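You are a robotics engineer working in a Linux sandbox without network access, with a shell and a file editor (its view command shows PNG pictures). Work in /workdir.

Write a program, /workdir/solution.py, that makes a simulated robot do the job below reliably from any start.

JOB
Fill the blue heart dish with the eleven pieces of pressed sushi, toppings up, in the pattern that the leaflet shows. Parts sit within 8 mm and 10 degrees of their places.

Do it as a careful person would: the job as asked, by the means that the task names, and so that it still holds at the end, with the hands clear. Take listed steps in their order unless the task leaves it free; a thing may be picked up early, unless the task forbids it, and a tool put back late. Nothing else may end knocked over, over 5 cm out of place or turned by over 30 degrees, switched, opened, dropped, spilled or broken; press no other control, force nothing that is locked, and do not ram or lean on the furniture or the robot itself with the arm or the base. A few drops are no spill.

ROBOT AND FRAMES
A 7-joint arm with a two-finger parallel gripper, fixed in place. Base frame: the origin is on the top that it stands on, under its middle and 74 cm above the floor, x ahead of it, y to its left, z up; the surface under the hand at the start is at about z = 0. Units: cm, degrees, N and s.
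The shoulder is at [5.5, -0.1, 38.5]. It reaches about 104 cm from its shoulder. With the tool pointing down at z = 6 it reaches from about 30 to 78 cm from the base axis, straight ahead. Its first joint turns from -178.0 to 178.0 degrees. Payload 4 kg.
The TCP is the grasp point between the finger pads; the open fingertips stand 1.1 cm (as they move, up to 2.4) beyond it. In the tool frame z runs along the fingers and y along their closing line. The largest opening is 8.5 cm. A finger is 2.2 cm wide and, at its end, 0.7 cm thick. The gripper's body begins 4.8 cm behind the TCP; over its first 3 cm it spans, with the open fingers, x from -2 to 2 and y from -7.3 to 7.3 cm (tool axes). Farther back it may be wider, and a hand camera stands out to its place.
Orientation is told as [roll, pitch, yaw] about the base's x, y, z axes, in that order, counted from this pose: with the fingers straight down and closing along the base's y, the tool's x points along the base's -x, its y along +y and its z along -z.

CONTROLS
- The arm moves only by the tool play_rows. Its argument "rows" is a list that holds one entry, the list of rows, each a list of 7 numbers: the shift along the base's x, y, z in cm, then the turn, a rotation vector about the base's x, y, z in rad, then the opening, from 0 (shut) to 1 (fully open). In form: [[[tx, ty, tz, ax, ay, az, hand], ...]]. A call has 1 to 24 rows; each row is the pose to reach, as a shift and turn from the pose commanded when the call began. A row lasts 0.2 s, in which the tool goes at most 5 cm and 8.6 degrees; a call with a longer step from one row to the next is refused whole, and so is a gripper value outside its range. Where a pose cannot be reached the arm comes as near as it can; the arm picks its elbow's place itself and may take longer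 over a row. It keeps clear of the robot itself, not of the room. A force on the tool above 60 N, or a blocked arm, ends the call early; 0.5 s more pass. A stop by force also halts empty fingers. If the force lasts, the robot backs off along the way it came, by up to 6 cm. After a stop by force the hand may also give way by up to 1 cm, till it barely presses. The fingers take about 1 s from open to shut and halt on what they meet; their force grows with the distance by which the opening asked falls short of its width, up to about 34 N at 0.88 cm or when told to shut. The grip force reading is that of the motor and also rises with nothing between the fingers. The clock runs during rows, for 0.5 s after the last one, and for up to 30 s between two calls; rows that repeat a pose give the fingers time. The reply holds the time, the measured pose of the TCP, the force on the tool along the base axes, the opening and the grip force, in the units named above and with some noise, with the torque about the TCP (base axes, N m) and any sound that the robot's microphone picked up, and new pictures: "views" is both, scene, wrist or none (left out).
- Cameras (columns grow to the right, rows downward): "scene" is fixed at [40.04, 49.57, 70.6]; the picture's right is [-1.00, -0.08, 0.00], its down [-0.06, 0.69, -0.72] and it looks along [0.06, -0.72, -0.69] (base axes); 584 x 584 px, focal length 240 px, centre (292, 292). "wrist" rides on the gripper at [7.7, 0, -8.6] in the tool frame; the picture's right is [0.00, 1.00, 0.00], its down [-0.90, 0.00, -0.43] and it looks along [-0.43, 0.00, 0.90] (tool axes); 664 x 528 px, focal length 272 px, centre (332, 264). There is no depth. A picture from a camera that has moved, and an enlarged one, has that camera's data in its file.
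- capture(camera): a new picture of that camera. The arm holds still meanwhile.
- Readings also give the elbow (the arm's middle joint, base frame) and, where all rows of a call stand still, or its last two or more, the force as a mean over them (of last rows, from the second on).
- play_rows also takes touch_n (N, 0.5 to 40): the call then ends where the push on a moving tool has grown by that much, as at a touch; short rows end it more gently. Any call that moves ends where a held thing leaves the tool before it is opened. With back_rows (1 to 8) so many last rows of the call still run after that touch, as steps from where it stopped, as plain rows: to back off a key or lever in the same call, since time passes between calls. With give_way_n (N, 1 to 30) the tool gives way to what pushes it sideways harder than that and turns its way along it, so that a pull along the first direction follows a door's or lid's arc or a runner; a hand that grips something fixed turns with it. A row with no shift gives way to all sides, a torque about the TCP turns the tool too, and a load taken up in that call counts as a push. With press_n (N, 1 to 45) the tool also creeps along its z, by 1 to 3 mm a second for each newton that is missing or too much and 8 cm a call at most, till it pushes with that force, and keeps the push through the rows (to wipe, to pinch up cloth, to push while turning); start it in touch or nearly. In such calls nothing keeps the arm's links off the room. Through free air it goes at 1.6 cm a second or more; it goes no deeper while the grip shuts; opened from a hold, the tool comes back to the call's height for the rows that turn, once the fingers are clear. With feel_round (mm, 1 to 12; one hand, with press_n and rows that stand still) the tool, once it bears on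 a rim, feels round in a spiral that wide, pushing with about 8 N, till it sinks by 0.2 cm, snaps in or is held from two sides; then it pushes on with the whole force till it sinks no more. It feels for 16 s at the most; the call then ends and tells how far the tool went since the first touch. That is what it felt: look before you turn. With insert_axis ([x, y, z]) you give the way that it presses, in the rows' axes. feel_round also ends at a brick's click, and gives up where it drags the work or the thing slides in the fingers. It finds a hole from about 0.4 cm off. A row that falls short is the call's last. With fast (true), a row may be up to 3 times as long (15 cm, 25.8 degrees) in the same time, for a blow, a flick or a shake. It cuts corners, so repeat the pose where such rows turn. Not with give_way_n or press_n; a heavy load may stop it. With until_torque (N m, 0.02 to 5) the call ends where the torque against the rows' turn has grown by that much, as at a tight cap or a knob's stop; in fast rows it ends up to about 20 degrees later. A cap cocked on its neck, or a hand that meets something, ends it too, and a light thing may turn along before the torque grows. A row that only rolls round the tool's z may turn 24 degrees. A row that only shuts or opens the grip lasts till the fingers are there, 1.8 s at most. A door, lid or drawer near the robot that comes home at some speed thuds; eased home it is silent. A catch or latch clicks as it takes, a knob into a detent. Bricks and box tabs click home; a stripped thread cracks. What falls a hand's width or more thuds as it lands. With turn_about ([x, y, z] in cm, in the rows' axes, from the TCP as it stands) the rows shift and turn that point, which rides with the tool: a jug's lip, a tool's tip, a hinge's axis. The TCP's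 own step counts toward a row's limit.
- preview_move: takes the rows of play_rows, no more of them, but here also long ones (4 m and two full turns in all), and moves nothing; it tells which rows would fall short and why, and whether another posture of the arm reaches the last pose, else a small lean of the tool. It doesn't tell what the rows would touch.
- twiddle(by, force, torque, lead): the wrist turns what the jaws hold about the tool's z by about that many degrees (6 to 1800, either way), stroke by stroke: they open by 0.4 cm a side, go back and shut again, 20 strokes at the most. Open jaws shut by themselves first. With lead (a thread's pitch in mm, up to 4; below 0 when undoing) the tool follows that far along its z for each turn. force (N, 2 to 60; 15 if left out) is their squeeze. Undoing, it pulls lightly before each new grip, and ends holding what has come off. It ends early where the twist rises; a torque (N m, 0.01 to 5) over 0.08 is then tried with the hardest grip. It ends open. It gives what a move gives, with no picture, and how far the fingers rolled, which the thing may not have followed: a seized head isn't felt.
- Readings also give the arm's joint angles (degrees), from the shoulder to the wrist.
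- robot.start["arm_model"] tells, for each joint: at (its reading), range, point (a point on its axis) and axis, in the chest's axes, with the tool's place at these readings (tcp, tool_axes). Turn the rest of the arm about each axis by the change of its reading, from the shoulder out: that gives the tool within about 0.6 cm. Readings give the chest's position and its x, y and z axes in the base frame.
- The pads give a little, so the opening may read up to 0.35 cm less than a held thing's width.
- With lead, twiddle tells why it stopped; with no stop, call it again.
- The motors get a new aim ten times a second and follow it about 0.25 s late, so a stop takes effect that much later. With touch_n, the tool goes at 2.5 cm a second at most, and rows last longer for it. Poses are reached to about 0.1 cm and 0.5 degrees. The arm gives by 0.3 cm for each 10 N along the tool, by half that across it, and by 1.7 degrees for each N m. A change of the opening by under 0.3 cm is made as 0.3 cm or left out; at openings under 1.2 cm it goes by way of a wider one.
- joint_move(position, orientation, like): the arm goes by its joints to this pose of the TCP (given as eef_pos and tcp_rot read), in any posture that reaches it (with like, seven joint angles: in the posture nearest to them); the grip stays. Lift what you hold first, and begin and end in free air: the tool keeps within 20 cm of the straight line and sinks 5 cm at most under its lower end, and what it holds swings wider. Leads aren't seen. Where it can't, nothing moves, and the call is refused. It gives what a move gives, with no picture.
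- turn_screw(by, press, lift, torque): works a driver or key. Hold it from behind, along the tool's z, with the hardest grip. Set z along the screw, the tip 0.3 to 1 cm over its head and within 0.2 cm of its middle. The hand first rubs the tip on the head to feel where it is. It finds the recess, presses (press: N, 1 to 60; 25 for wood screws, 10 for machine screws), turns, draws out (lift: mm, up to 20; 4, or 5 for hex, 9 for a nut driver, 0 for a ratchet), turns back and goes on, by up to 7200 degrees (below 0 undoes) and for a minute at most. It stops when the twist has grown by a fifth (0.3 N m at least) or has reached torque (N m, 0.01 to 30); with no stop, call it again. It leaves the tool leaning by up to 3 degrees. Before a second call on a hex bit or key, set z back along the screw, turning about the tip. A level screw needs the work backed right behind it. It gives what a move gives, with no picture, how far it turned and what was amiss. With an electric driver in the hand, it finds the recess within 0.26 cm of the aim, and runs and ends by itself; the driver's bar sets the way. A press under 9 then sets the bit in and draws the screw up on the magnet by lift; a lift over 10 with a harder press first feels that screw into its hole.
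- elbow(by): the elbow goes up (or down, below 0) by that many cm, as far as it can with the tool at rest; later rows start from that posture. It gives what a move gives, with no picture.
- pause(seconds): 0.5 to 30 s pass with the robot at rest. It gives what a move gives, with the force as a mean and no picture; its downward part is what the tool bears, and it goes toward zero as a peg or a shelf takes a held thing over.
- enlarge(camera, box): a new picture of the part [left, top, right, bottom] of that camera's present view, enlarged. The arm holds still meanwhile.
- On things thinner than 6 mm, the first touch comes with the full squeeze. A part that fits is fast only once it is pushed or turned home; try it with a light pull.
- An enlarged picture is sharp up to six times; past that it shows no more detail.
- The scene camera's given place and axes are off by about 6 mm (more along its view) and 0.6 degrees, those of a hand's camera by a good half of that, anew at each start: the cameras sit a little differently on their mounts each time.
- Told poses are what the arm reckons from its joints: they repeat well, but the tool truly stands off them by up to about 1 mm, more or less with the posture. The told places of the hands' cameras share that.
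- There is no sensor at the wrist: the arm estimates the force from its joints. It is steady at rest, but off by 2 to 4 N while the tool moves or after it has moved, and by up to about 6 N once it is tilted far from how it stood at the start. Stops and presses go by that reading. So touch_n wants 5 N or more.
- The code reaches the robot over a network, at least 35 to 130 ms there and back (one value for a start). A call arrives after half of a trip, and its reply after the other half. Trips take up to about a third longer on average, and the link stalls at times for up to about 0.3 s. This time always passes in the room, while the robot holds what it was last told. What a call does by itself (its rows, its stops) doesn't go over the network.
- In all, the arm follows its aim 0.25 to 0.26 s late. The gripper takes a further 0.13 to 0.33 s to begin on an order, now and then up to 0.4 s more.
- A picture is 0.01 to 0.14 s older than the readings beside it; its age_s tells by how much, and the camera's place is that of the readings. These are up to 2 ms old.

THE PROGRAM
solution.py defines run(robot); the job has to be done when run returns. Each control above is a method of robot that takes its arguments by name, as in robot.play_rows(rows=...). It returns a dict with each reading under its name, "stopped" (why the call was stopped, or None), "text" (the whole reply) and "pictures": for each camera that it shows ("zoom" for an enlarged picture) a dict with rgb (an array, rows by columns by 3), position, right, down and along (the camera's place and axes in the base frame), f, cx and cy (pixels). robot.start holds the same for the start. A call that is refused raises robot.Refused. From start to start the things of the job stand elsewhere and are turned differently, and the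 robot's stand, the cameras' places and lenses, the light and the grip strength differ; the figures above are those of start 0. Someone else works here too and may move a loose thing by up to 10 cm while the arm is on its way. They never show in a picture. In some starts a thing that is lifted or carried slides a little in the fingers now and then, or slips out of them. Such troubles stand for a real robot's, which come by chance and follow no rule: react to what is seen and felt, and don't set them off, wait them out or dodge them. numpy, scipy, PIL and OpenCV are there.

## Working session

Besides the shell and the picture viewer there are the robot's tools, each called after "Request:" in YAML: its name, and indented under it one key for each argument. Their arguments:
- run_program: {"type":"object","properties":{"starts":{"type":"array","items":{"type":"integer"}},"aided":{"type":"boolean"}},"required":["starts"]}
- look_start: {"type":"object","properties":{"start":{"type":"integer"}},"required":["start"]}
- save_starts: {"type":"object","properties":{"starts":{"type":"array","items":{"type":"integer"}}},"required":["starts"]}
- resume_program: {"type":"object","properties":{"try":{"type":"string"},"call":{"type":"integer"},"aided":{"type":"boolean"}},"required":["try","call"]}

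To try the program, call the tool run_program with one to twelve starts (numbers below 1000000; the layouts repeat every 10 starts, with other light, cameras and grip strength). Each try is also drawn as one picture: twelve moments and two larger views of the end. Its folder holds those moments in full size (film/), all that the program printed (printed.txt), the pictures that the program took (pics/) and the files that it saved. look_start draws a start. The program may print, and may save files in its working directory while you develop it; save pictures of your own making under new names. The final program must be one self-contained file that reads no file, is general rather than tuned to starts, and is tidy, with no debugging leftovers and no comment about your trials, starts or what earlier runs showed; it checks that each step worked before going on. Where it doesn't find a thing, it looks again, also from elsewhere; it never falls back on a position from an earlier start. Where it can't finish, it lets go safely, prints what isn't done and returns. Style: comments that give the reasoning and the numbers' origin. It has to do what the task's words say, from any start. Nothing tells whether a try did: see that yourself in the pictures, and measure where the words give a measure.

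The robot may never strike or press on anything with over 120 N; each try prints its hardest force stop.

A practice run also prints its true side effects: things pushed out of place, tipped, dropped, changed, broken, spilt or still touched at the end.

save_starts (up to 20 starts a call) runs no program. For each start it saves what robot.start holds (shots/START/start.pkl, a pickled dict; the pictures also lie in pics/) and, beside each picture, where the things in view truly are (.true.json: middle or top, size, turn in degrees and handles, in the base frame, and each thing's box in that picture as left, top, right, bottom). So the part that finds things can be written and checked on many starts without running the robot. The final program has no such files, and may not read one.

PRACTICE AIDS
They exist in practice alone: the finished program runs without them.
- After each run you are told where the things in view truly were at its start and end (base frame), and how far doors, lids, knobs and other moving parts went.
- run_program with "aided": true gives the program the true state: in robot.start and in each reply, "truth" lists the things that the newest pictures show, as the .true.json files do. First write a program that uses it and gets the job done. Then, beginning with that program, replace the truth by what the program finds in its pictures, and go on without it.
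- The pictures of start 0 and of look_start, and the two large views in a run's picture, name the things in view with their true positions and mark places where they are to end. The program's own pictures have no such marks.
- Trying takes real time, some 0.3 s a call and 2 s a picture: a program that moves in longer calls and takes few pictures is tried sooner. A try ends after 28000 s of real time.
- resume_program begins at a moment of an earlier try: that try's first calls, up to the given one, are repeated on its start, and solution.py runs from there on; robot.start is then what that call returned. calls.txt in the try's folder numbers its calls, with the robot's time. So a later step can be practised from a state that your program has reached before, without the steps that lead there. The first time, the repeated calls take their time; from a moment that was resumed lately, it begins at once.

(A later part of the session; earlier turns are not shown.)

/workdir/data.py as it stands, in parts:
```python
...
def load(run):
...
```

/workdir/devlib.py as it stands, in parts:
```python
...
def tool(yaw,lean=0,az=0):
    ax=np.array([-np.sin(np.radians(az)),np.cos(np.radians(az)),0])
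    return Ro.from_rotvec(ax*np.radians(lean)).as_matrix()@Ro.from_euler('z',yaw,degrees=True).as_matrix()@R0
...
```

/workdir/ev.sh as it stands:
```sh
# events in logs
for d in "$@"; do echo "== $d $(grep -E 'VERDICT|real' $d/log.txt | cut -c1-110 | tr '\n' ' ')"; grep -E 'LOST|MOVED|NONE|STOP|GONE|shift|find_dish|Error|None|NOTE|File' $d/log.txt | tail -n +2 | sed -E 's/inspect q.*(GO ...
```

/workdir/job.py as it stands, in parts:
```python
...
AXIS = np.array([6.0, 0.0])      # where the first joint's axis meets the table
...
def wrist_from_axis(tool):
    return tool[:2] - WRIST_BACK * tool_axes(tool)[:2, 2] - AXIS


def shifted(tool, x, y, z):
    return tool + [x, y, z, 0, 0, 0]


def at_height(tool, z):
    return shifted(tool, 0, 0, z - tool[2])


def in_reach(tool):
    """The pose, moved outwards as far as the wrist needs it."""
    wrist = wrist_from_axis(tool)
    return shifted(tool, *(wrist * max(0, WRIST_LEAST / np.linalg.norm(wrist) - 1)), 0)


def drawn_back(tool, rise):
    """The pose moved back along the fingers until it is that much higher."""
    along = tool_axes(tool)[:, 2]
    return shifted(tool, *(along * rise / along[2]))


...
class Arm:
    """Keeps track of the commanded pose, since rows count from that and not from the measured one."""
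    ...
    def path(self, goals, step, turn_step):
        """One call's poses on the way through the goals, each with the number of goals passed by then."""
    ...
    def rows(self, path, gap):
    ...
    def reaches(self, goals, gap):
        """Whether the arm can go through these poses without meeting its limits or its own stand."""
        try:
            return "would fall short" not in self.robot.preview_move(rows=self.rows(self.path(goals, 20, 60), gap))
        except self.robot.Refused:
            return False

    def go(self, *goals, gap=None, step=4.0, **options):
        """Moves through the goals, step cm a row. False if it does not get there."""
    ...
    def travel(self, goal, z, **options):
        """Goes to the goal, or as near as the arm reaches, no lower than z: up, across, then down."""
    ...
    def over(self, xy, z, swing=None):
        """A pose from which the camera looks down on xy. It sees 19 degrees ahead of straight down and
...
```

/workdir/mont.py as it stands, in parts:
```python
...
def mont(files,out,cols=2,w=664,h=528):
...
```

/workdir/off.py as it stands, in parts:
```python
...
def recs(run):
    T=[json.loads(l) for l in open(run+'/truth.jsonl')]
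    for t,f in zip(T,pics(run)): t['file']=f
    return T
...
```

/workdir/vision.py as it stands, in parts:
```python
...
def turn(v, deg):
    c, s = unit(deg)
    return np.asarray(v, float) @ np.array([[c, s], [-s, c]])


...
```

```bash
cd /workdir && W=170 N=40 bash ev.sh runs/028_start118 runs/028_start120; cat mont.py off.py; ls runs/028_start117 runs/028_start117/pics | head -60
```

```text
== runs/028_start118 677.8 #490 VERDICT ok 2.7/1 1.3/0 1.7/0 1.4/2 0.4/0 0.9/1 1.1/0 1.1/0 1.4/0 1.5/0 0.9/0 677.8 #490 real 1147 s 
124.3 #94 EMULATED SLIP 8 14
130.1 #98 in_hand LOST [ 0.03 0.06 -0.48 -0.16 -0.28] q [0.22 0.22 0.2 ] 
131.6 #100 fill failure 1 last q0.90
149.1 #114 locate [47.69 12.46 2.7 ] merit 0.66 tilt 44 tuna s [48.6, 13.3, 2.8] err [-0.1 -0.13 -0.27] tilt 45
149.1 #114 hunt tuna [ 48.17 13.9 3.35 -62.64 -40.49 -18.44] tilt 44 []
167.4 #121 relay pick True [ 48.05 14.11 2.97 -63.46 -5. -2.01] gap 4.60 -> 4.48 1.0 N
172.3 #123 STOP 17: the held thing left the tool; the commanded pose is [53.96, 23.51, 8.3] 4.44 0.9
173.1 #124 set_down [52.33 22.7 3.37 25.67 25. 0. ]
178.2 #128 relay done
193.9 #140 locate [52.37 22.8 2.7 ] merit 0.85 tilt 5 tuna s [53.2, 23.2, 1.6] err [ 0.05 -0.15 -0.29] tilt 0
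193.9 #140 hunt tuna [53.18 23.1 2.59 25.37 -3.73 -0.46] tilt 3 ['0.67']
259.4 #194 EMULATED SLIP 8 15
266.2 #198 in_hand LOST [ 0.02 -0.06 -0.94 -0.22 -0.55] q [0.56 0.53 0.58] 
268.1 #200 fill failure 1 last q0.87
286.1 #212 locate [ 18.36 -11.03 2.7 ] merit -0.43 tilt 106 cucumb [18.3, -20.1, 3.0] err [0.42 6.95 2.43] tilt 31
310.1 #224 locate [ 17.66 -20.72 2.7 ] merit 0.71 tilt 32 cucumb [18.3, -20.1, 3.0] err [-0.06 -0.02 -0.03] tilt 31
310.1 #224 hunt cucumber [ 17.79 -19.7 3.94 -45.27 -22.39 -23.63] tilt 32 []
332.0 #231 relay pick True [ 18.31 -20.24 4.53 -44.98 5. 0.98] gap 3.00 -> 3.00 0.8 N
335.1 #233 set_down [ 16.03 -16.98 4.01 -59.42 25. 0. ]
340.3 #237 relay done
356.9 #249 locate [ 16.3 -17.64 2.7 ] merit 0.92 tilt 1 cucumb [15.7, -16.6, 1.6] err [ 0. -0.08 -0.07] tilt 0
356.9 #249 hunt cucumber [ 15.7 -16.66 2.81 120.2 -0.25 -0.9 ] tilt 0 ['0.78']
376.0 #261 EMULATED SLIP 11 12
381.4 #265 in_hand LOST [-0.02 -0.12 -0.72 -0.34 0.46] q [0.32 0.32 0.31] 
383.0 #267 fill failure 2 last q0.81
398.1 #279 locate [31.34 -8.61 2.7 ] merit 0.41 tilt 0 cucumb [31.2, -7.2, 4.3] err [-0. -0.08 -0.06] tilt 0
398.1 #279 hunt cucumber [ 31.18 -7.31 5.43 141.74 1.37 -1.24] tilt 1 ['0.62']
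416.5 #286 relay pick True [ 31.17 -7.32 5.84 -38.26 0. 1.84] gap 3.00 -> 3.00 0.6 N
420.7 #288 set_down [50.44 10.7 3.52 13.54 0. 0. ]
425.8 #292 relay done
441.0 #304 locate [50.61 11.34 2.7 ] merit 0.94 tilt 10 cucumb [50.5, 10.7, 1.6] err [-0.11 -0.26 -0.19] tilt 0
441.0 #304 hunt cucumber [ 50.36 10.64 2.54 -166.85 -7.61 -1.66] tilt 7 ['0.65']
460.7 #311 relay pick True [ 50.4 10.48 2.39 103.14 0. 0.11] gap 6.30 -> 6.36 0.5 N
465.7 #313 set_down [55.5 4.08 3. 4.71 -5. 0. ]
470.8 #317 relay done
486.0 #329 locate [53.41 5.9 2.7 ] merit 0.63 tilt 0 cucumb [54.0, 3.9, 1.6] err [-0.07 -0.09 -0.13] tilt 0
486.0 #329 hunt cucumber [53.94 3.85 2.67 93.89 -0.41 1.88] tilt 1 ['0.76']
508.4 #341 EMULATED SLIP 12 17
514.9 #345 in_hand LOST [ 0.01 -0.12 -0.97 -0.11 -0.3 ] q [0.52 0.55 0.56] 
516.0 #347 fill failure 3 last q0.86
== runs/028_start120 499.9 #380 VERDICT ok 2.1/1 1.9/1 2.1/1 2.2/0 1.0/0 2.9/0 3.0/0 0.6/-1 0.8/2 1.0/-2 0.5/-1 499.9 #380 real 824 s 
 43.3 #20 survey {'salmon': [[51.4, -3.1, 2.7], [7.9, -23.2, 2.7]], 'tuna': [[47.9, 15.4, 2.7], [10.7, -42.0, 2.7]], 'cucumber': [[46.3, 3.6, 2.7], [1.3, -31.4, 2.7]], 'r
202.4 #161 EMULATED SLIP 5 14
208.2 #165 in_hand LOST [0.01 0.03 0.54 0.88 0.08] q [0.39 0.33 0.31] 
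210.2 #167 fill failure 1 last q0.94
226.8 #179 locate [33.16 7.26 2.7 ] merit -0.47 tilt 99 egg su [40.1, 8.4, 1.6] err [-2.12 -2.15 0.54] tilt 0
246.7 #191 locate [54.89 3.33 2.7 ] merit 0.65 tilt 10 radish [54.8, 3.2, 1.6] err [ 0.05 -0.05 -0.14] tilt 0
246.7 #191 hunt radish [ 54.88 3.33 2.7 -129.22 -6.07 0.88] tilt 6 ['0.53']
263.9 #198 relay pick True [54.8 3.26 3.12 50.92 0. -3.15] gap 3.00 -> 3.04 0.9 N
267.7 #200 set_down [58.52 4.47 3.51 4.84 -5. 0. ]
272.8 #204 relay done
288.5 #216 locate [58.78 5.13 2.7 ] merit 0.67 tilt 5 radish [58.7, 4.5, 1.6] err [ 0.01 -0. -0.1 ] tilt 0
288.5 #216 hunt radish [ 58.68 4.61 2.72 -84.56 -3.78 -0.11] tilt 3 ['0.71']
355.4 #271 EMULATED SLIP 5 10
360.4 #275 in_hand LOST [-0.03 0.02 0.21 -0.45 -0.5 ] q [0.63 0.59 0.57] 
361.6 #277 fill failure 1 last q0.93
378.2 #289 locate [36.28 3.79 2.7 ] merit 0.70 tilt 12 egg su [38.7, 5.6, 1.6] err [-0.06 -0.01 -0.06] tilt 0
378.2 #289 hunt egg [ 38.72 5.82 2.66 -146.51 -11.89 3.58] tilt 12 []
395.4 #296 relay pick True [38.5 5.79 3.33 34.16 0. -7.9 ] gap 3.00 -> 2.95 1.5 N
398.9 #298 set_down [40.14 8.34 3.86 13.71 -5. 0. ]
404.5 #302 relay done
420.8 #314 locate [40.39 8.36 2.7 ] merit 0.76 tilt 3 egg su [40.4, 8.5, 1.6] err [ 0. 0.02 -0.13] tilt 0
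420.8 #314 hunt egg [ 40.48 8.6 2.73 104.17 -2.64 2.69] tilt 3 ['0.77']
import sys,cv2,numpy as np
def mont(files,out,cols=2,w=664,h=528):
    ims=[]
    for f in files:
        im=cv2.imread(f) if isinstance(f,str) else f
        s=min(w/im.shape[1],h/im.shape[0])
        im=cv2.resize(im,None,fx=s,fy=s,interpolation=cv2.INTER_AREA if s<1 else cv2.INTER_CUBIC)
        c=np.zeros((h,w,3),np.uint8);c[:im.shape[0],:im.shape[1]]=im[:h,:w]
        if isinstance(f,str): cv2.putText(c,f.split('/')[-1][:-4],(3,14),0,.5,(0,255,255),1)
        ims.append(c)
    while len(ims)%cols: ims.append(np.zeros((h,w,3),np.uint8))
    cv2.imwrite(out,np.vstack([np.hstack(ims[i:i+cols]) for i in range(0,len(ims),cols)]))
if __name__=='__main__':
    cols=int(sys.argv[1]);w=int(sys.argv[2]);mont(sys.argv[3:],'m.png',cols,w,int(w*528/664))
# offline helpers
import json,glob,cv2,numpy as np,time,re
exec(open('vision.py').read()+open('job.py').read())
np.set_printoptions(precision=2,suppress=True,linewidth=200)
def pic(f):
    c=json.load(open(f[:-4]+'.json')); c['rgb']=cv2.imread(f)[...,::-1].copy(); return c
def mount_of(run):
    l=[x for x in open(run+'/log.txt') if ' mount ' in x][-1]
    return np.array(re.search(r'\[(.*?)\]',l).group(1).split(),float)
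def pics(run):
    return sorted([f for f in glob.glob(run+'/pics/*.png') if '/000_' not in f],key=lambda f:int(f.split('/')[-1].split('_')[0]))
def recs(run):
    T=[json.loads(l) for l in open(run+'/truth.jsonl')]
    for t,f in zip(T,pics(run)): t['file']=f
    return T
def view(t,m): return View(pic(t['file']),m,t['gap'])
def tpose(t): return flat(t['centre'][:2],t['foot_top_z'][1],t['yaw'])
runs/028_start117:
calls.txt
film
film.png
log.txt
pics
printed.txt
solution.py
truth.jsonl

runs/028_start117/pics:
000_scene.json
000_scene.png
000_wrist.json
000_wrist.png
002_wrist.json
002_wrist.png
005_wrist.json
005_wrist.png
007_wrist.json
007_wrist.png
010_zoom.json
010_zoom.png
012_zoom.json
012_zoom.png
014_zoom.json
014_zoom.png
017_zoom.json
017_zoom.png
019_zoom.json
019_zoom.png
022_wrist.json
022_wrist.png
024_wrist.json
024_wrist.png
027_wrist.json
027_wrist.png
029_wrist.json
029_wrist.png
032_wrist.json
032_wrist.png
036_wrist.json
036_wrist.png
038_zoom.json
038_zoom.png
048_zoom.json
048_zoom.png
051_zoom.json
051_zoom.png
055_zoom.json
055_zoom.png
057_zoom.json
057_zoom.png
059_wrist.json
059_wrist.png
062_wrist.json
062_wrist.png
065_zoom.json
065_zoom.png
067_zoom.json
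```

```bash
cd /workdir && python3 - <<'E'
from off import *
T=recs('runs/028_start117')
for t in T[:32]:
    d=[x for x in t['truth'] or [] if 'heart' in x['name']]; s=[x for x in t['truth'] or [] if 'salmon' in x['name']]
    print(t['n'],t['tag'],t['file'].split('/')[-1],np.array(t['eef']),[x['centre'] for x in d],[(x['centre'],x['tilt'],x['yaw']) for x in s if x['centre'][0]>25])
E
sed -n 36,52p runs/028_start117/calls.txt | cut -c1-200
```

```text
2 stations 002_wrist.png [] [[35.9, -4.5, 1.1]] [([56.0, 5.1, 1.6], 0, -131.0)]
4 stations 005_wrist.png [] [[35.9, -4.5, 1.1], [55.5, -23.1, 13.3]] [([56.0, 5.1, 1.6], 0, -131.0)]
6 stations 007_wrist.png [] [[35.9, -4.5, 1.1], [55.5, -23.1, 13.3]] [([56.0, 5.1, 1.6], 0, -131.0)]
8 calibrate 010_zoom.png [] [[35.9, -4.5, 1.1], [55.5, -23.1, 13.3]] [([56.0, 5.1, 1.6], 0, -131.0)]
10 calibrate 012_zoom.png [] [[35.9, -4.5, 1.1], [55.5, -23.1, 13.3]] [([56.0, 5.1, 1.6], 0, -131.0)]
12 calibrate 014_zoom.png [] [[35.9, -4.5, 1.1], [55.5, -23.1, 13.3]] [([56.0, 5.1, 1.6], 0, -131.0)]
14 calibrate 017_zoom.png [] [[35.9, -4.5, 1.1], [55.5, -23.1, 13.3]] [([56.0, 5.1, 1.6], 0, -131.0)]
16 calibrate 019_zoom.png [] [[35.9, -4.5, 1.1], [55.5, -23.1, 13.3]] [([56.0, 5.1, 1.6], 0, -131.0)]
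18 stations 022_wrist.png [] [[35.9, -4.5, 1.1]] [([56.0, 5.1, 1.6], 0, -131.0)]
20 stations 024_wrist.png [] [[35.9, -4.5, 1.1], [55.5, -23.1, 13.3]] [([56.0, 5.1, 1.6], 0, -131.0)]
22 stations 027_wrist.png [] [[35.9, -4.5, 1.1], [55.5, -23.1, 13.3]] [([56.0, 5.1, 1.6], 0, -131.0)]
24 stations 029_wrist.png [] [[35.9, -4.5, 1.1], [55.5, -23.1, 13.3]] [([56.0, 5.1, 1.6], 0, -131.0)]
26 stations 032_wrist.png [] [[35.9, -4.5, 1.1]] [([56.0, 5.1, 1.6], 0, -131.0)]
29 close_in 036_wrist.png [] [[35.9, -4.5, 1.1], [55.5, -23.1, 13.3]] [([56.0, 5.1, 1.6], 0, -131.0)]
31 close_in 038_zoom.png [] [[35.9, -4.5, 1.1], [55.5, -23.1, 13.3]] [([56.0, 5.1, 1.6], 0, -131.0)]
39 set_in 048_zoom.png [] [[35.9, -4.5, 1.1], [55.5, -23.1, 13.3]] [([33.0, -11.5, 6.0], 0, -180.0)]
42 set_in 051_zoom.png [] [[34.6, 1.8, 1.1], [55.5, -23.1, 13.3]] [([33.0, -11.5, 2.6], 0, -180.0)]
45 fill 055_zoom.png [] [[34.6, 1.8, 1.1], [55.5, -23.1, 13.3]] [([33.0, -11.5, 1.2], 0, 180.0)]
47 look_at_dish 057_zoom.png [] [[34.6, 1.8, 1.1], [55.5, -23.1, 13.3]] [([33.0, -11.5, 1.2], 0, 180.0)]
49 stations 059_wrist.png [] [[34.6, 1.8, 1.1], [55.5, -23.1, 13.3]] [([33.0, -11.5, 1.2], 0, 180.0)]
51 stations 062_wrist.png [] [[34.6, 1.8, 1.1], [55.5, -23.1, 13.3]] [([33.0, -11.5, 1.2], 0, 180.0)]
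53 look_at_dish 065_zoom.png [] [[34.6, 1.8, 1.1], [55.5, -23.1, 13.3]] [([33.0, -11.5, 1.2], 0, 180.0)]
55 look_at_dish 067_zoom.png [] [[34.6, 1.8, 1.1], [55.5, -23.1, 13.3]] [([33.0, -11.5, 1.2], 0, 180.0)]
57 hunt 070_zoom.png [] [[34.6, 1.8, 1.1], [55.5, -23.1, 13.3]] [([33.0, -11.5, 1.2], 0, 180.0)]
59 ring 072_zoom.png [] [[34.6, 1.8, 1.1], [55.5, -23.1, 13.3]] [([33.0, -11.5, 1.2], 0, 180.0)]
61 ring 074_zoom.png [] [[34.6, 1.8, 1.1], [55.5, -23.1, 13.3]] [([33.0, -11.5, 1.2], 0, 180.0)]
63 ring 077_zoom.png [] [[34.6, 1.8, 1.1], [55.5, -23.1, 13.3]] [([33.0, -11.5, 1.2], 0, 180.0)]
65 ring 079_zoom.png [] [[34.6, 1.8, 1.1], [55.5, -23.1, 13.3]] [([33.0, -11.5, 1.2], 0, 180.0)]
67 ring 081_zoom.png [] [[34.6, 1.8, 1.1]] [([33.0, -11.5, 1.2], 0, 180.0)]
69 ring 084_zoom.png [] [[34.6, 1.8, 1.1], [55.5, -23.1, 13.3]] [([33.0, -11.5, 1.2], 0, 180.0)]
71 ring 086_zoom.png [] [[34.6, 1.8, 1.1], [55.5, -23.1, 13.3]] [([33.0, -11.5, 1.2], 0, 180.0)]
73 ring 088_zoom.png [] [[34.6, 1.8, 1.1], [55.5, -23.1, 13.3]] [([33.0, -11.5, 1.2], 0, 180.0)]
36 70.8 s pause
37 71.8 s play_rows
38 75.5 s play_rows
39 75.6 s enlarge
40 76.5 s play_rows
41 78.3 s play_rows
42 78.3 s enlarge
43 79.6 s play_rows
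44 80.8 s play_rows
45 80.8 s enlarge
46 82.4 s play_rows
47 82.5 s enlarge
48 85.8 s play_rows
49 85.8 s capture
50 88.2 s play_rows
51 88.2 s capture
52 91.2 s play_rows
```

```bash
cd /workdir && python3 - <<'E'
from off import *
from mont import mont
T=recs('runs/028_start117')
fs=[t['file'] for t in T if t['n'] in (31,39,42,45,69,71,73,75,77)]
mont(fs,'m.png',3,500,398)
E
cat t13.py
```

```text
exec(open('off.py').read())
from mont import mont
def colours_of(d,upto):
    m=mount_of(d); col={n:[r*RANDOM.lognormal(0,.06,(20,3))] for n,r in PLAIN_RGB.items()}
    for r in recs(d):
        if r['tag']!='close_in' or 'zoom' not in r['file'] or r['n']>upto: continue
        T=[t for t in r['truth'] if t['name'].split()[0] in SHAPE]
        v=view(r,m); tcp=v.eye-CAMERA_AT@CAMERA_AXES.T@v.axes
        o=min(T,key=lambda t:np.linalg.norm(np.array(t['centre'][:2])-tcp[:2])); k=o['name'].split()[0]
        p,q=snap([v],OUTLINE[SHAPE[k]],tpose(o),[.15,.15,.25,3,0,0])
        for n,s in zip((k,'rice'),v.samples(SHAPE[k],p)): col[n].append(s)
    return col
def case(d,n,kind,c):
    R=[r for r in recs(d) if r['n']<=n and r['tag']=='ring'][-5:]; m=mount_of(d); T={}
    for r in R:
        for t in r['truth']:
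            if t['name'].split()[0] in SHAPE: T[t['name'],tuple(t['centre'])]=t
    T=sorted(T.values(),key=lambda t:np.linalg.norm(np.array(t['centre'][:2])-c[:2])+9*(not t['name'].startswith(kind)))
    return dict(V=[view(r,m) for r in R],known=[(t['name'].split()[0],tpose(t)) for t in T[1:]],t=T[0],col=colours_of(d,n),kind=kind,centre=np.array(c))
if __name__=='__main__':
  ims=[]
  for a in (('runs/027_start117',169,'tuna',[44.95,7.2,2.7]),('runs/027_start118',153,'tuna',[47.8,7.05,2.7]),('runs/027_start117',86,'salmon',[31.02,-6.83,2.7])):
    c=case(*a); pal={n:palette(s) for n,s in c['col'].items()}; print([(k,len(np.vstack(s)),np.vstack(s).mean(0)) for k,s in c['col'].items() if len(s)>1])
    M=[evidence(v,pal,c['kind'],c['known'],c['centre'],4.5) for v in c['V']]
    ims+=[(v.rgb[...,::-1]*255).astype(np.uint8) for v in c['V']]+[(np.dstack([0*m[...,0],m[...,1],m[...,0]]).clip(0)*255+40*(np.abs(m).min(2,keepdims=True)<.5)).clip(0,255).astype(np.uint8) for m in M]
  mont(ims,'m.png',5,270,215)
```

View /workdir/m.png

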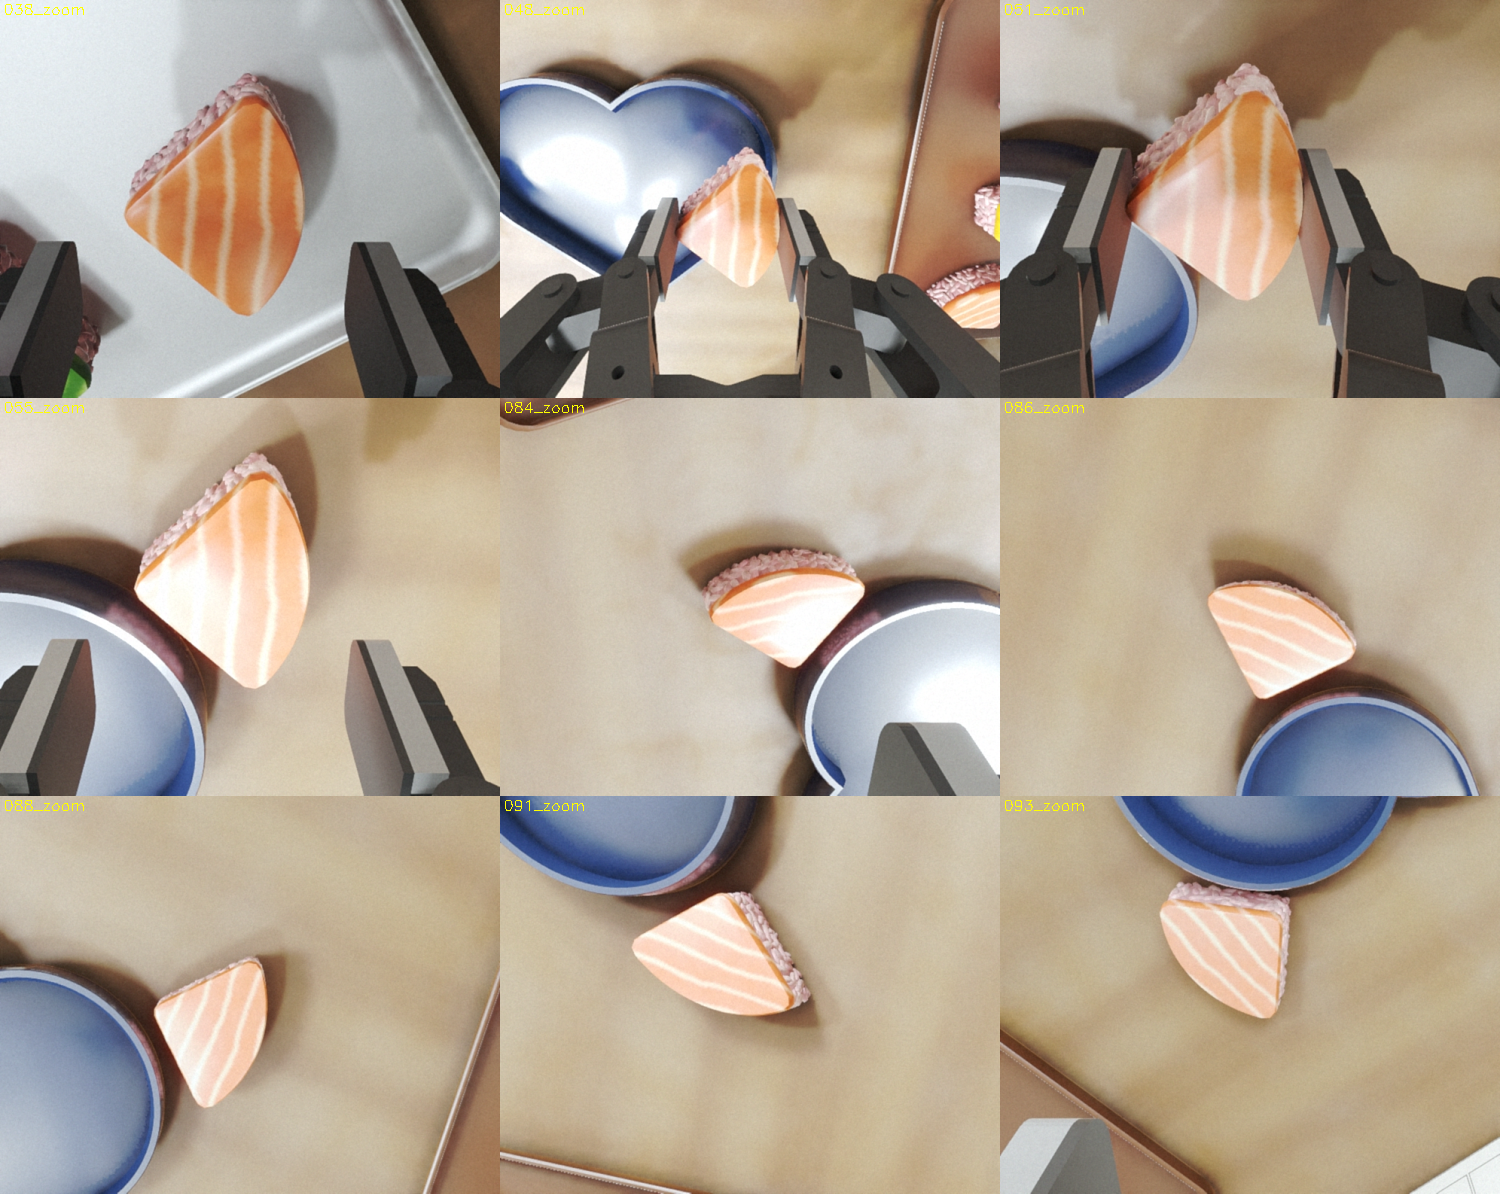

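```bash
cd /workdir && ls runs/028_start117/film; cat runs/028_start117/printed.txt | cut -c1-300; tail -8 runs/028_start117/calls.txt; python3 -c "
import glob
from mont import mont
f=sorted(glob.glob('runs/028_start117/film/*.png')); mont(f[-4:],'m.png',2,700,560)"
```

```text
00_0s.png
01_20s.png
02_54s.png
03_81s.png
04_98s.png
05_130s.png
06_161s.png
07_202s.png
08_247s.png
09_309s.png
10_366s.png
11_422s.png
Stopped: the arm is stopped on its way (stopped in row 3: the arm was blocked (upper arm on something outside); the commanded pose is now the measured one)
Not in place: salmon, salmon, tuna, tuna, cucumber, cucumber, radish, nori, egg, egg, radish
260 406.5 s play_rows
261 406.6 s enlarge
262 408.5 s play_rows
263 408.6 s enlarge
264 414.6 s preview_move
265 418.3 s play_rows
266 420.9 s play_rows
267 421.6 s play_rows
```

View /workdir/m.png

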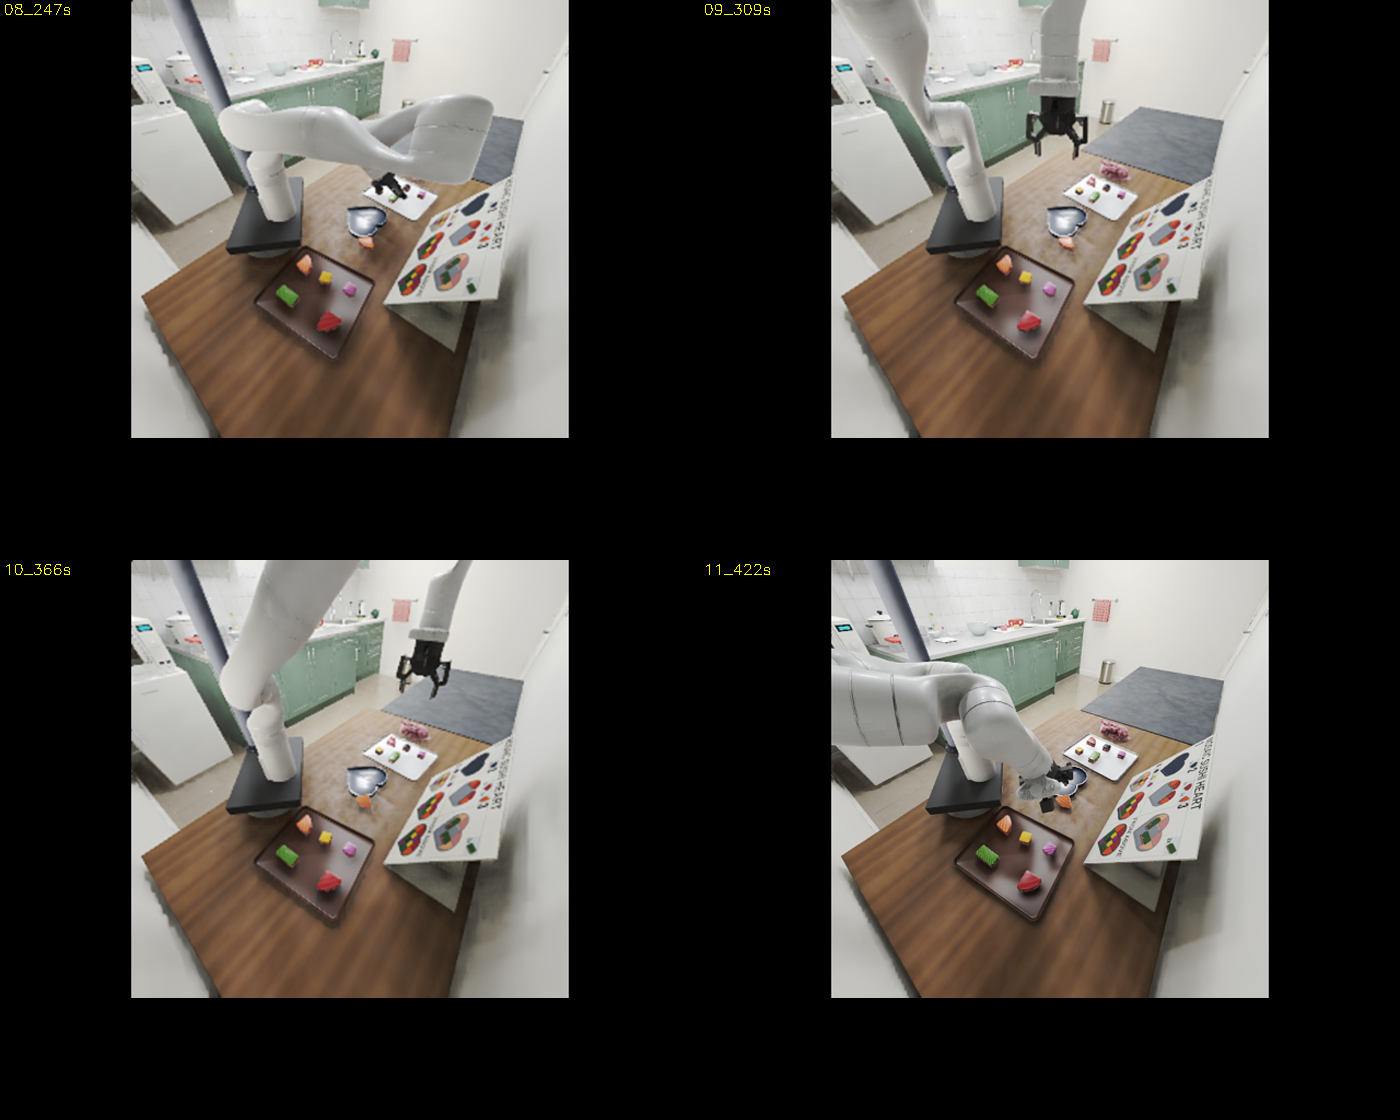

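```bash
cd /workdir && python3 - <<'E'
import pickle,numpy as np
s=pickle.load(open('shots/0/start.pkl','rb'))
print(s['arm_model'])
E
cat > exp2.py <<'E'

def run(robot):
    np.set_printoptions(precision=0,suppress=True,linewidth=200)
    arm=Arm(robot); F=open('log.txt','w')
    def show(tag):
        r=arm.reply; w=wrist_from_axis(arm.tool); e=np.array(r['elbow']); n=turn(w/np.linalg.norm(w),90)
        print(tag,arm.tool,np.array(r['joint angles']),'elbow',e,'side %.0f'%((e[:2]-AXIS)@n),r.get('stopped'),file=F,flush=True)
    def T(*a): return np.array(a,float)
    U=7
    arm.travel(arm.over(np.array([34.,-10]),32,-90),32); show('start')
    for rep,(grip,end) in enumerate([(T(33.09,-11.04,3.08+U,-91.86,25,0.55),T(53.97,4.5,3.61+U,5.82,-45,0)),(T(34.73,-11.74,3.53+U,-50.8,30,2.54),T(53.83,5.2,5.93+U,5.82,-45,0)),
                                     (T(33,-11,3+U,60,-20,30),T(53.83,5.2,5.93+U,95.82,-35,0)),(T(33,-11,3+U,-110,-20,-30),T(16,-22,4+U,-65,20,0))]):
        ways=[drawn_back(grip,9),grip,shifted(grip,0,0,6),in_reach(at_height(grip*[1,1,1,1,0,0],11+U)),in_reach(at_height(end*[1,1,1,1,0,0],11+U)),drawn_back(end,4.5),end,drawn_back(end,5)]
        if not arm.reaches(ways,5): show('unreachable'); continue
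        arm.travel(ways[0],14+U); show('w0')
        for i,w in enumerate(ways[1:]): arm.go(w,step=3); show('w%d'%(i+1))
        for xy,sw in (((54,5),0),((34,-10),90),((34,-10),-90)):
            arm.travel(arm.over(np.array(xy,float),32,sw),32); show('high')
E
cat vision.py job.py exp2.py > solution.py
```

```text
{'at': [-76.76, 22.85, 3.69, 93.88, -1.54, 63.44, -99.04], 'range': [[-175.0, 175.0], [-126.0, 126.0], [-175.0, 175.0], [2.0, 145.0], [-175.0, 175.0], [-117.0, 117.0], [-175.0, 175.0]], 'point': [[6.0, 0.0, -12.83], [5.48, -0.12, 0.0], [6.73, -8.22, 19.39], [9.23, -16.07, 38.76], [12.81, -34.35, 29.39], [14.33, -43.69, 24.63], [14.32, -43.65, 7.88]], 'axis': [[0.0, 0.0, 1.0], [0.9734, 0.229, 0.0], [-0.0889, 0.3781, -0.9215], [0.985, 0.1709, -0.025], [-0.1417, 0.8822, 0.449], [0.9873, 0.159, -0.0009], [0.0013, -0.002, 1.0]], 'slides': [False, False, False, False, False, False, False], 'tcp': [14.3, -43.63, -6.32], 'tool_axes': [[-1.0, -0.0018, 0.0013], [-0.0018, 1.0, 0.002], [-0.0013, 0.002, -1.0]]}
```

Request:
run_program:
  starts: [0]

```text
start 0: the program ran to its end; ended at 59 s after 28 calls; force stops 0; side effects: none; picture: runs/029_start0/film.png
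truly, at the start (base frame, cm): heart dish middle [31.1, -9.9, 1.1], turned -120.0 degrees; salmon sushi fan middle [51.5, -3.1, 1.6], turned -125.0 degrees; salmon sushi fan middle [7.8, -23.4, 1.6], turned -58.0 degrees; tuna sushi fan middle [10.5, -42.2, 1.6], turned -138.0 degrees; tuna sushi fan middle [47.8, 15.4, 1.6], turned -40.0 degrees; cucumber sushi bar middle [46.0, 3.5, 1.6], turned -131.0 degrees; cucumber sushi bar middle [1.1, -31.6, 1.6], turned -52.0 degrees; radish sushi square middle [58.8, 4.5, 1.6], turned -127.0 degrees; radish sushi square middle [18.2, -35.2, 1.6], turned -144.0 degrees; egg sushi square middle [40.1, 8.4, 1.6], turned -145.0 degrees; egg sushi square middle [12.5, -29.7, 1.6], turned -126.0 degrees; nori sushi square middle [53.5, 10.2, 1.6], turned -132.0 degrees; brown sushi tray middle [9.0, -32.6, 0.7], turned -138.0 degrees; sushi heart leaflet middle [47.1, -32.4, 13.3], turned -136.0 degrees
truly, at the end (base frame, cm): heart dish middle [31.1, -9.9, 1.1], turned -120.0 degrees; salmon sushi fan middle [51.5, -3.1, 1.6], turned -125.0 degrees; salmon sushi fan middle [7.8, -23.4, 1.6], turned -58.0 degrees; tuna sushi fan middle [10.5, -42.2, 1.6], turned -138.0 degrees; tuna sushi fan middle [47.8, 15.4, 1.6], turned -40.0 degrees; cucumber sushi bar middle [46.0, 3.5, 1.6], turned -131.0 degrees; cucumber sushi bar middle [1.1, -31.6, 1.6], turned -52.0 degrees; radish sushi square middle [58.8, 4.5, 1.6], turned -127.0 degrees; radish sushi square middle [18.2, -35.2, 1.6], turned -144.0 degrees; egg sushi square middle [40.1, 8.4, 1.6], turned -145.0 degrees; egg sushi square middle [12.5, -29.7, 1.6], turned -126.0 degrees; nori sushi square middle [53.5, 10.2, 1.6], turned -132.0 degrees; sushi heart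 leaflet middle [47.1, -32.4, 13.3], turned -136.0 degrees; steel sushi tray middle [49.4, 6.4, 0.7], turned -135.0 degrees
```

```bash
cd /workdir && cat runs/029_start0/log.txt
```

```text
start [  35.   -8.   32. -110.    0.    0.] [-38.   6. -24. 118.   3.  56. -98.] elbow [ 9. -3. 80.] side -2 None
unreachable [  35.   -8.   32. -110.    0.    0.] [-38.   6. -24. 118.   3.  56. -98.] elbow [ 9. -3. 80.] side -2 None
unreachable [  35.   -8.   32. -110.    0.    0.] [-38.   6. -24. 118.   3.  56. -98.] elbow [ 9. -3. 80.] side -2 None
w0 [ 36. -17.  19.  60. -20.  30.] [-68.  54. -44.  94.  14.  73.  75.] elbow [ 18. -32.  63.] side -15 None
w1 [ 33. -11.  10.  60. -20.  30.] [-64.  61. -39. 107.  18.  54.  72.] elbow [ 21. -33.  60.] side -16 None
w2 [ 33. -11.  16.  60. -20.  30.] [-66.  54. -43. 107.  14.  61.  72.] elbow [ 19. -31.  64.] side -16 None
w3 [ 33. -11.  18.  60.   0.   0.] [-49.  27. -35. 132.  31.  29.  49.] elbow [ 18. -14.  76.] side -9 None
w4 [54.  5. 18. 96.  0.  0.] [-19.  46. -42.  96.  37.  52.  58.] elbow [ 34. -10.  68.] side -13 None
w5 [ 54.   2.  17.  96. -35.   0.] [-48.  65. -60.  89.  22.  56.  90.] elbow [ 31. -29.  57.] side -20 None
w6 [ 54.   5.  13.  96. -35.   0.] [-44.  69. -57.  92.  24.  49.  88.] elbow [ 33. -28.  54.] side -20 None
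w7 [ 54.   2.  18.  96. -35.   0.] [-48.  65. -61.  88.  22.  57.  89.] elbow [ 31. -29.  57.] side -20 None
high [52.  5. 32.  6.  0.  0.] [-15.  28. -31.  90.  16.  66. -14.] elbow [25. -6. 76.] side -8 None
high [ 33. -12.  32.  70.   0.   0.] [-87.  22. -81. 117.  25.  62.  65.] elbow [  6. -16.  78.] side -14 None
high [  35.   -8.   32. -110.    0.    0.] [ -53.    8.  -42.  118.    6.   56. -102.] elbow [ 9. -5. 80.] side -4 None
w0 [  39.   -9.   19. -110.  -20.  -30.] [ -22.   50.  -29.   93.   29.   81. -124.] elbow [ 35. -13.  66.] side -10 None
w1 [  33.  -11.   10. -110.  -20.  -30.] [ -25.   56.  -26.  106.   36.   64. -130.] elbow [ 37. -15.  62.] side -11 None
w2 [  33.  -11.   16. -110.  -20.  -30.] [ -27.   48.  -29.  106.   32.   71. -127.] elbow [ 34. -15.  67.] side -11 None
w3 [  33.  -11.   18. -110.    0.    0.] [ -50.   27.  -36.  132.   33.   30. -122.] elbow [ 18. -15.  76.] side -9 None
w4 [ 16. -23.  18. -65.   0.   0.] [-106.   29.  -53.  139.   48.   32.  -51.] elbow [ -0. -19.  75.] side -14 None
w5 [ 17. -23.  16. -65.  20.   0.] [-100.   47.  -51.  121.   38.   55.  -42.] elbow [ -0. -30.  68.] side -18 None
w6 [ 16. -22.  11. -65.  20.   0.] [-96.  51. -45. 125.  44.  47. -47.] elbow [  2. -32.  65.] side -17 None
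w7 [ 17. -24.  16. -65.  20.   0.] [-100.   46.  -51.  120.   37.   56.  -41.] elbow [ -0. -29.  68.] side -18 None
high [52.  5. 32.  6.  0.  0.] [-32.  42. -67.  90.  39.  76. -34.] elbow [ 29. -15.  70.] side -18 None
high [ 33. -12.  32.  70.   0.   0.] [ -82.   50. -105.  117.   48.   83.   33.] elbow [  9. -32.  66.] side -28 None
high [  35.   -8.   32. -110.    0.    0.] [ -66.   11.  -57.  118.   11.   57. -107.] elbow [ 8. -7. 80.] side -6 None
```

```bash
cd /workdir && cat > exp2.py <<'E'

def run(robot):
    np.set_printoptions(precision=0,suppress=True,linewidth=200)
    arm=Arm(robot); F=open('log.txt','w')
    def show(tag):
        r=arm.reply; w=wrist_from_axis(arm.tool); e=np.array(r['elbow']); n=turn(w/np.linalg.norm(w),90)
        print(tag,r['t'],arm.tool,np.array(r['joint angles']),'elbow',e,'side %.0f'%((e[:2]-AXIS)@n),'off %.2f'%np.linalg.norm(r['eef_pos']-arm.tool[:3]),r.get('stopped'),file=F,flush=True)
    def up():
        try: arm.reply=robot.elbow(by=25); show('  up')
        except robot.Refused as e: print('refused',e,file=F)
    def T(*a): return np.array(a,float)
    U=7
    arm.travel(arm.over(np.array([34.,-10]),32,-90),32); show('start'); up(); print(arm.reply['text'],file=F)
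    for rep,(grip,end) in enumerate([(T(33.09,-11.04,3.08+U,-91.86,25,0.55),T(56.97,4.5,3.61+U,5.82,-45,0)),
                                     (T(33,-11,3+U,60,-20,30),T(53.83,5.2,5.93+U,95.82,-35,0)),(T(33,-11,3+U,-110,-20,-30),T(16,-22,4+U,-65,20,0))]):
        ways=[drawn_back(grip,9),grip,shifted(grip,0,0,6),in_reach(at_height(grip*[1,1,1,1,0,0],11+U)),in_reach(at_height(end*[1,1,1,1,0,0],11+U)),drawn_back(end,4.5),end,drawn_back(end,5)]
        if not arm.reaches(ways,5): show('unreachable'); print(robot.preview_move(rows=arm.rows(arm.path(ways,20,60),5))[:600],file=F); continue
        arm.travel(ways[0],14+U); show('w0'); up()
        for i,w in enumerate(ways[1:]):
            arm.go(w,step=3); show('w%d'%(i+1))
            if i in (2,4): up()
        for xy,sw in (((54,5),0),((34,-10),90),((34,-10),-90)):
            arm.travel(arm.over(np.array(xy,float),32,sw),32); show('high'); up()
E
cat vision.py job.py exp2.py > solution.py
```

```text
(no output)
```

Request:
run_program:
  starts: [0]
  aided: true

```text
start 0: the program ran to its end; ended at 107 s after 57 calls; force stops 0; side effects: none; picture: runs/030_start0/film.png
truly, at the start (base frame, cm): heart dish middle [31.1, -9.9, 1.1], turned -120.0 degrees; salmon sushi fan middle [51.5, -3.1, 1.6], turned -125.0 degrees; salmon sushi fan middle [7.8, -23.4, 1.6], turned -58.0 degrees; tuna sushi fan middle [10.5, -42.2, 1.6], turned -138.0 degrees; tuna sushi fan middle [47.8, 15.4, 1.6], turned -40.0 degrees; cucumber sushi bar middle [46.0, 3.5, 1.6], turned -131.0 degrees; cucumber sushi bar middle [1.1, -31.6, 1.6], turned -52.0 degrees; radish sushi square middle [58.8, 4.5, 1.6], turned -127.0 degrees; radish sushi square middle [18.2, -35.2, 1.6], turned -144.0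 degrees; egg sushi square middle [40.1, 8.4, 1.6], turned -145.0 degrees; egg sushi square middle [12.5, -29.7, 1.6], turned -126.0 degrees; nori sushi square middle [53.5, 10.2, 1.6], turned -132.0 degrees; brown sushi tray middle [9.0, -32.6, 0.7], turned -138.0 degrees; sushi heart leaflet middle [47.1, -32.4, 13.3], turned -136.0 degrees
truly, at the end (base frame, cm): heart dish middle [31.1, -9.9, 1.1], turned -120.0 degrees; salmon sushi fan middle [51.5, -3.1, 1.6], turned -125.0 degrees; salmon sushi fan middle [7.8, -23.4, 1.6], turned -58.0 degrees; tuna sushi fan middle [10.5, -42.2, 1.6], turned -138.0 degrees; tuna sushi fan middle [47.8, 15.4, 1.6], turned -40.0 degrees; cucumber sushi bar middle [46.0, 3.5, 1.6], turned -131.0 degrees; cucumber sushi bar middle [1.1, -31.6, 1.6], turned -52.0 degrees; radish sushi square middle [58.8, 4.5, 1.6], turned -127.0 degrees; radish sushi square middle [18.2, -35.2, 1.6], turned -144.0 degrees; egg sushi square middle [40.1, 8.4, 1.6], turned -145.0 degrees; egg sushi square middle [12.5, -29.7, 1.6], turned -126.0 degrees; nori sushi square middle [53.5, 10.2, 1.6], turned -132.0 degrees; sushi heart leaflet middle [47.1, -32.4, 13.3], turned -136.0 degrees; steel sushi tray middle [49.4, 6.4, 0.7], turned -135.0 degrees
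```

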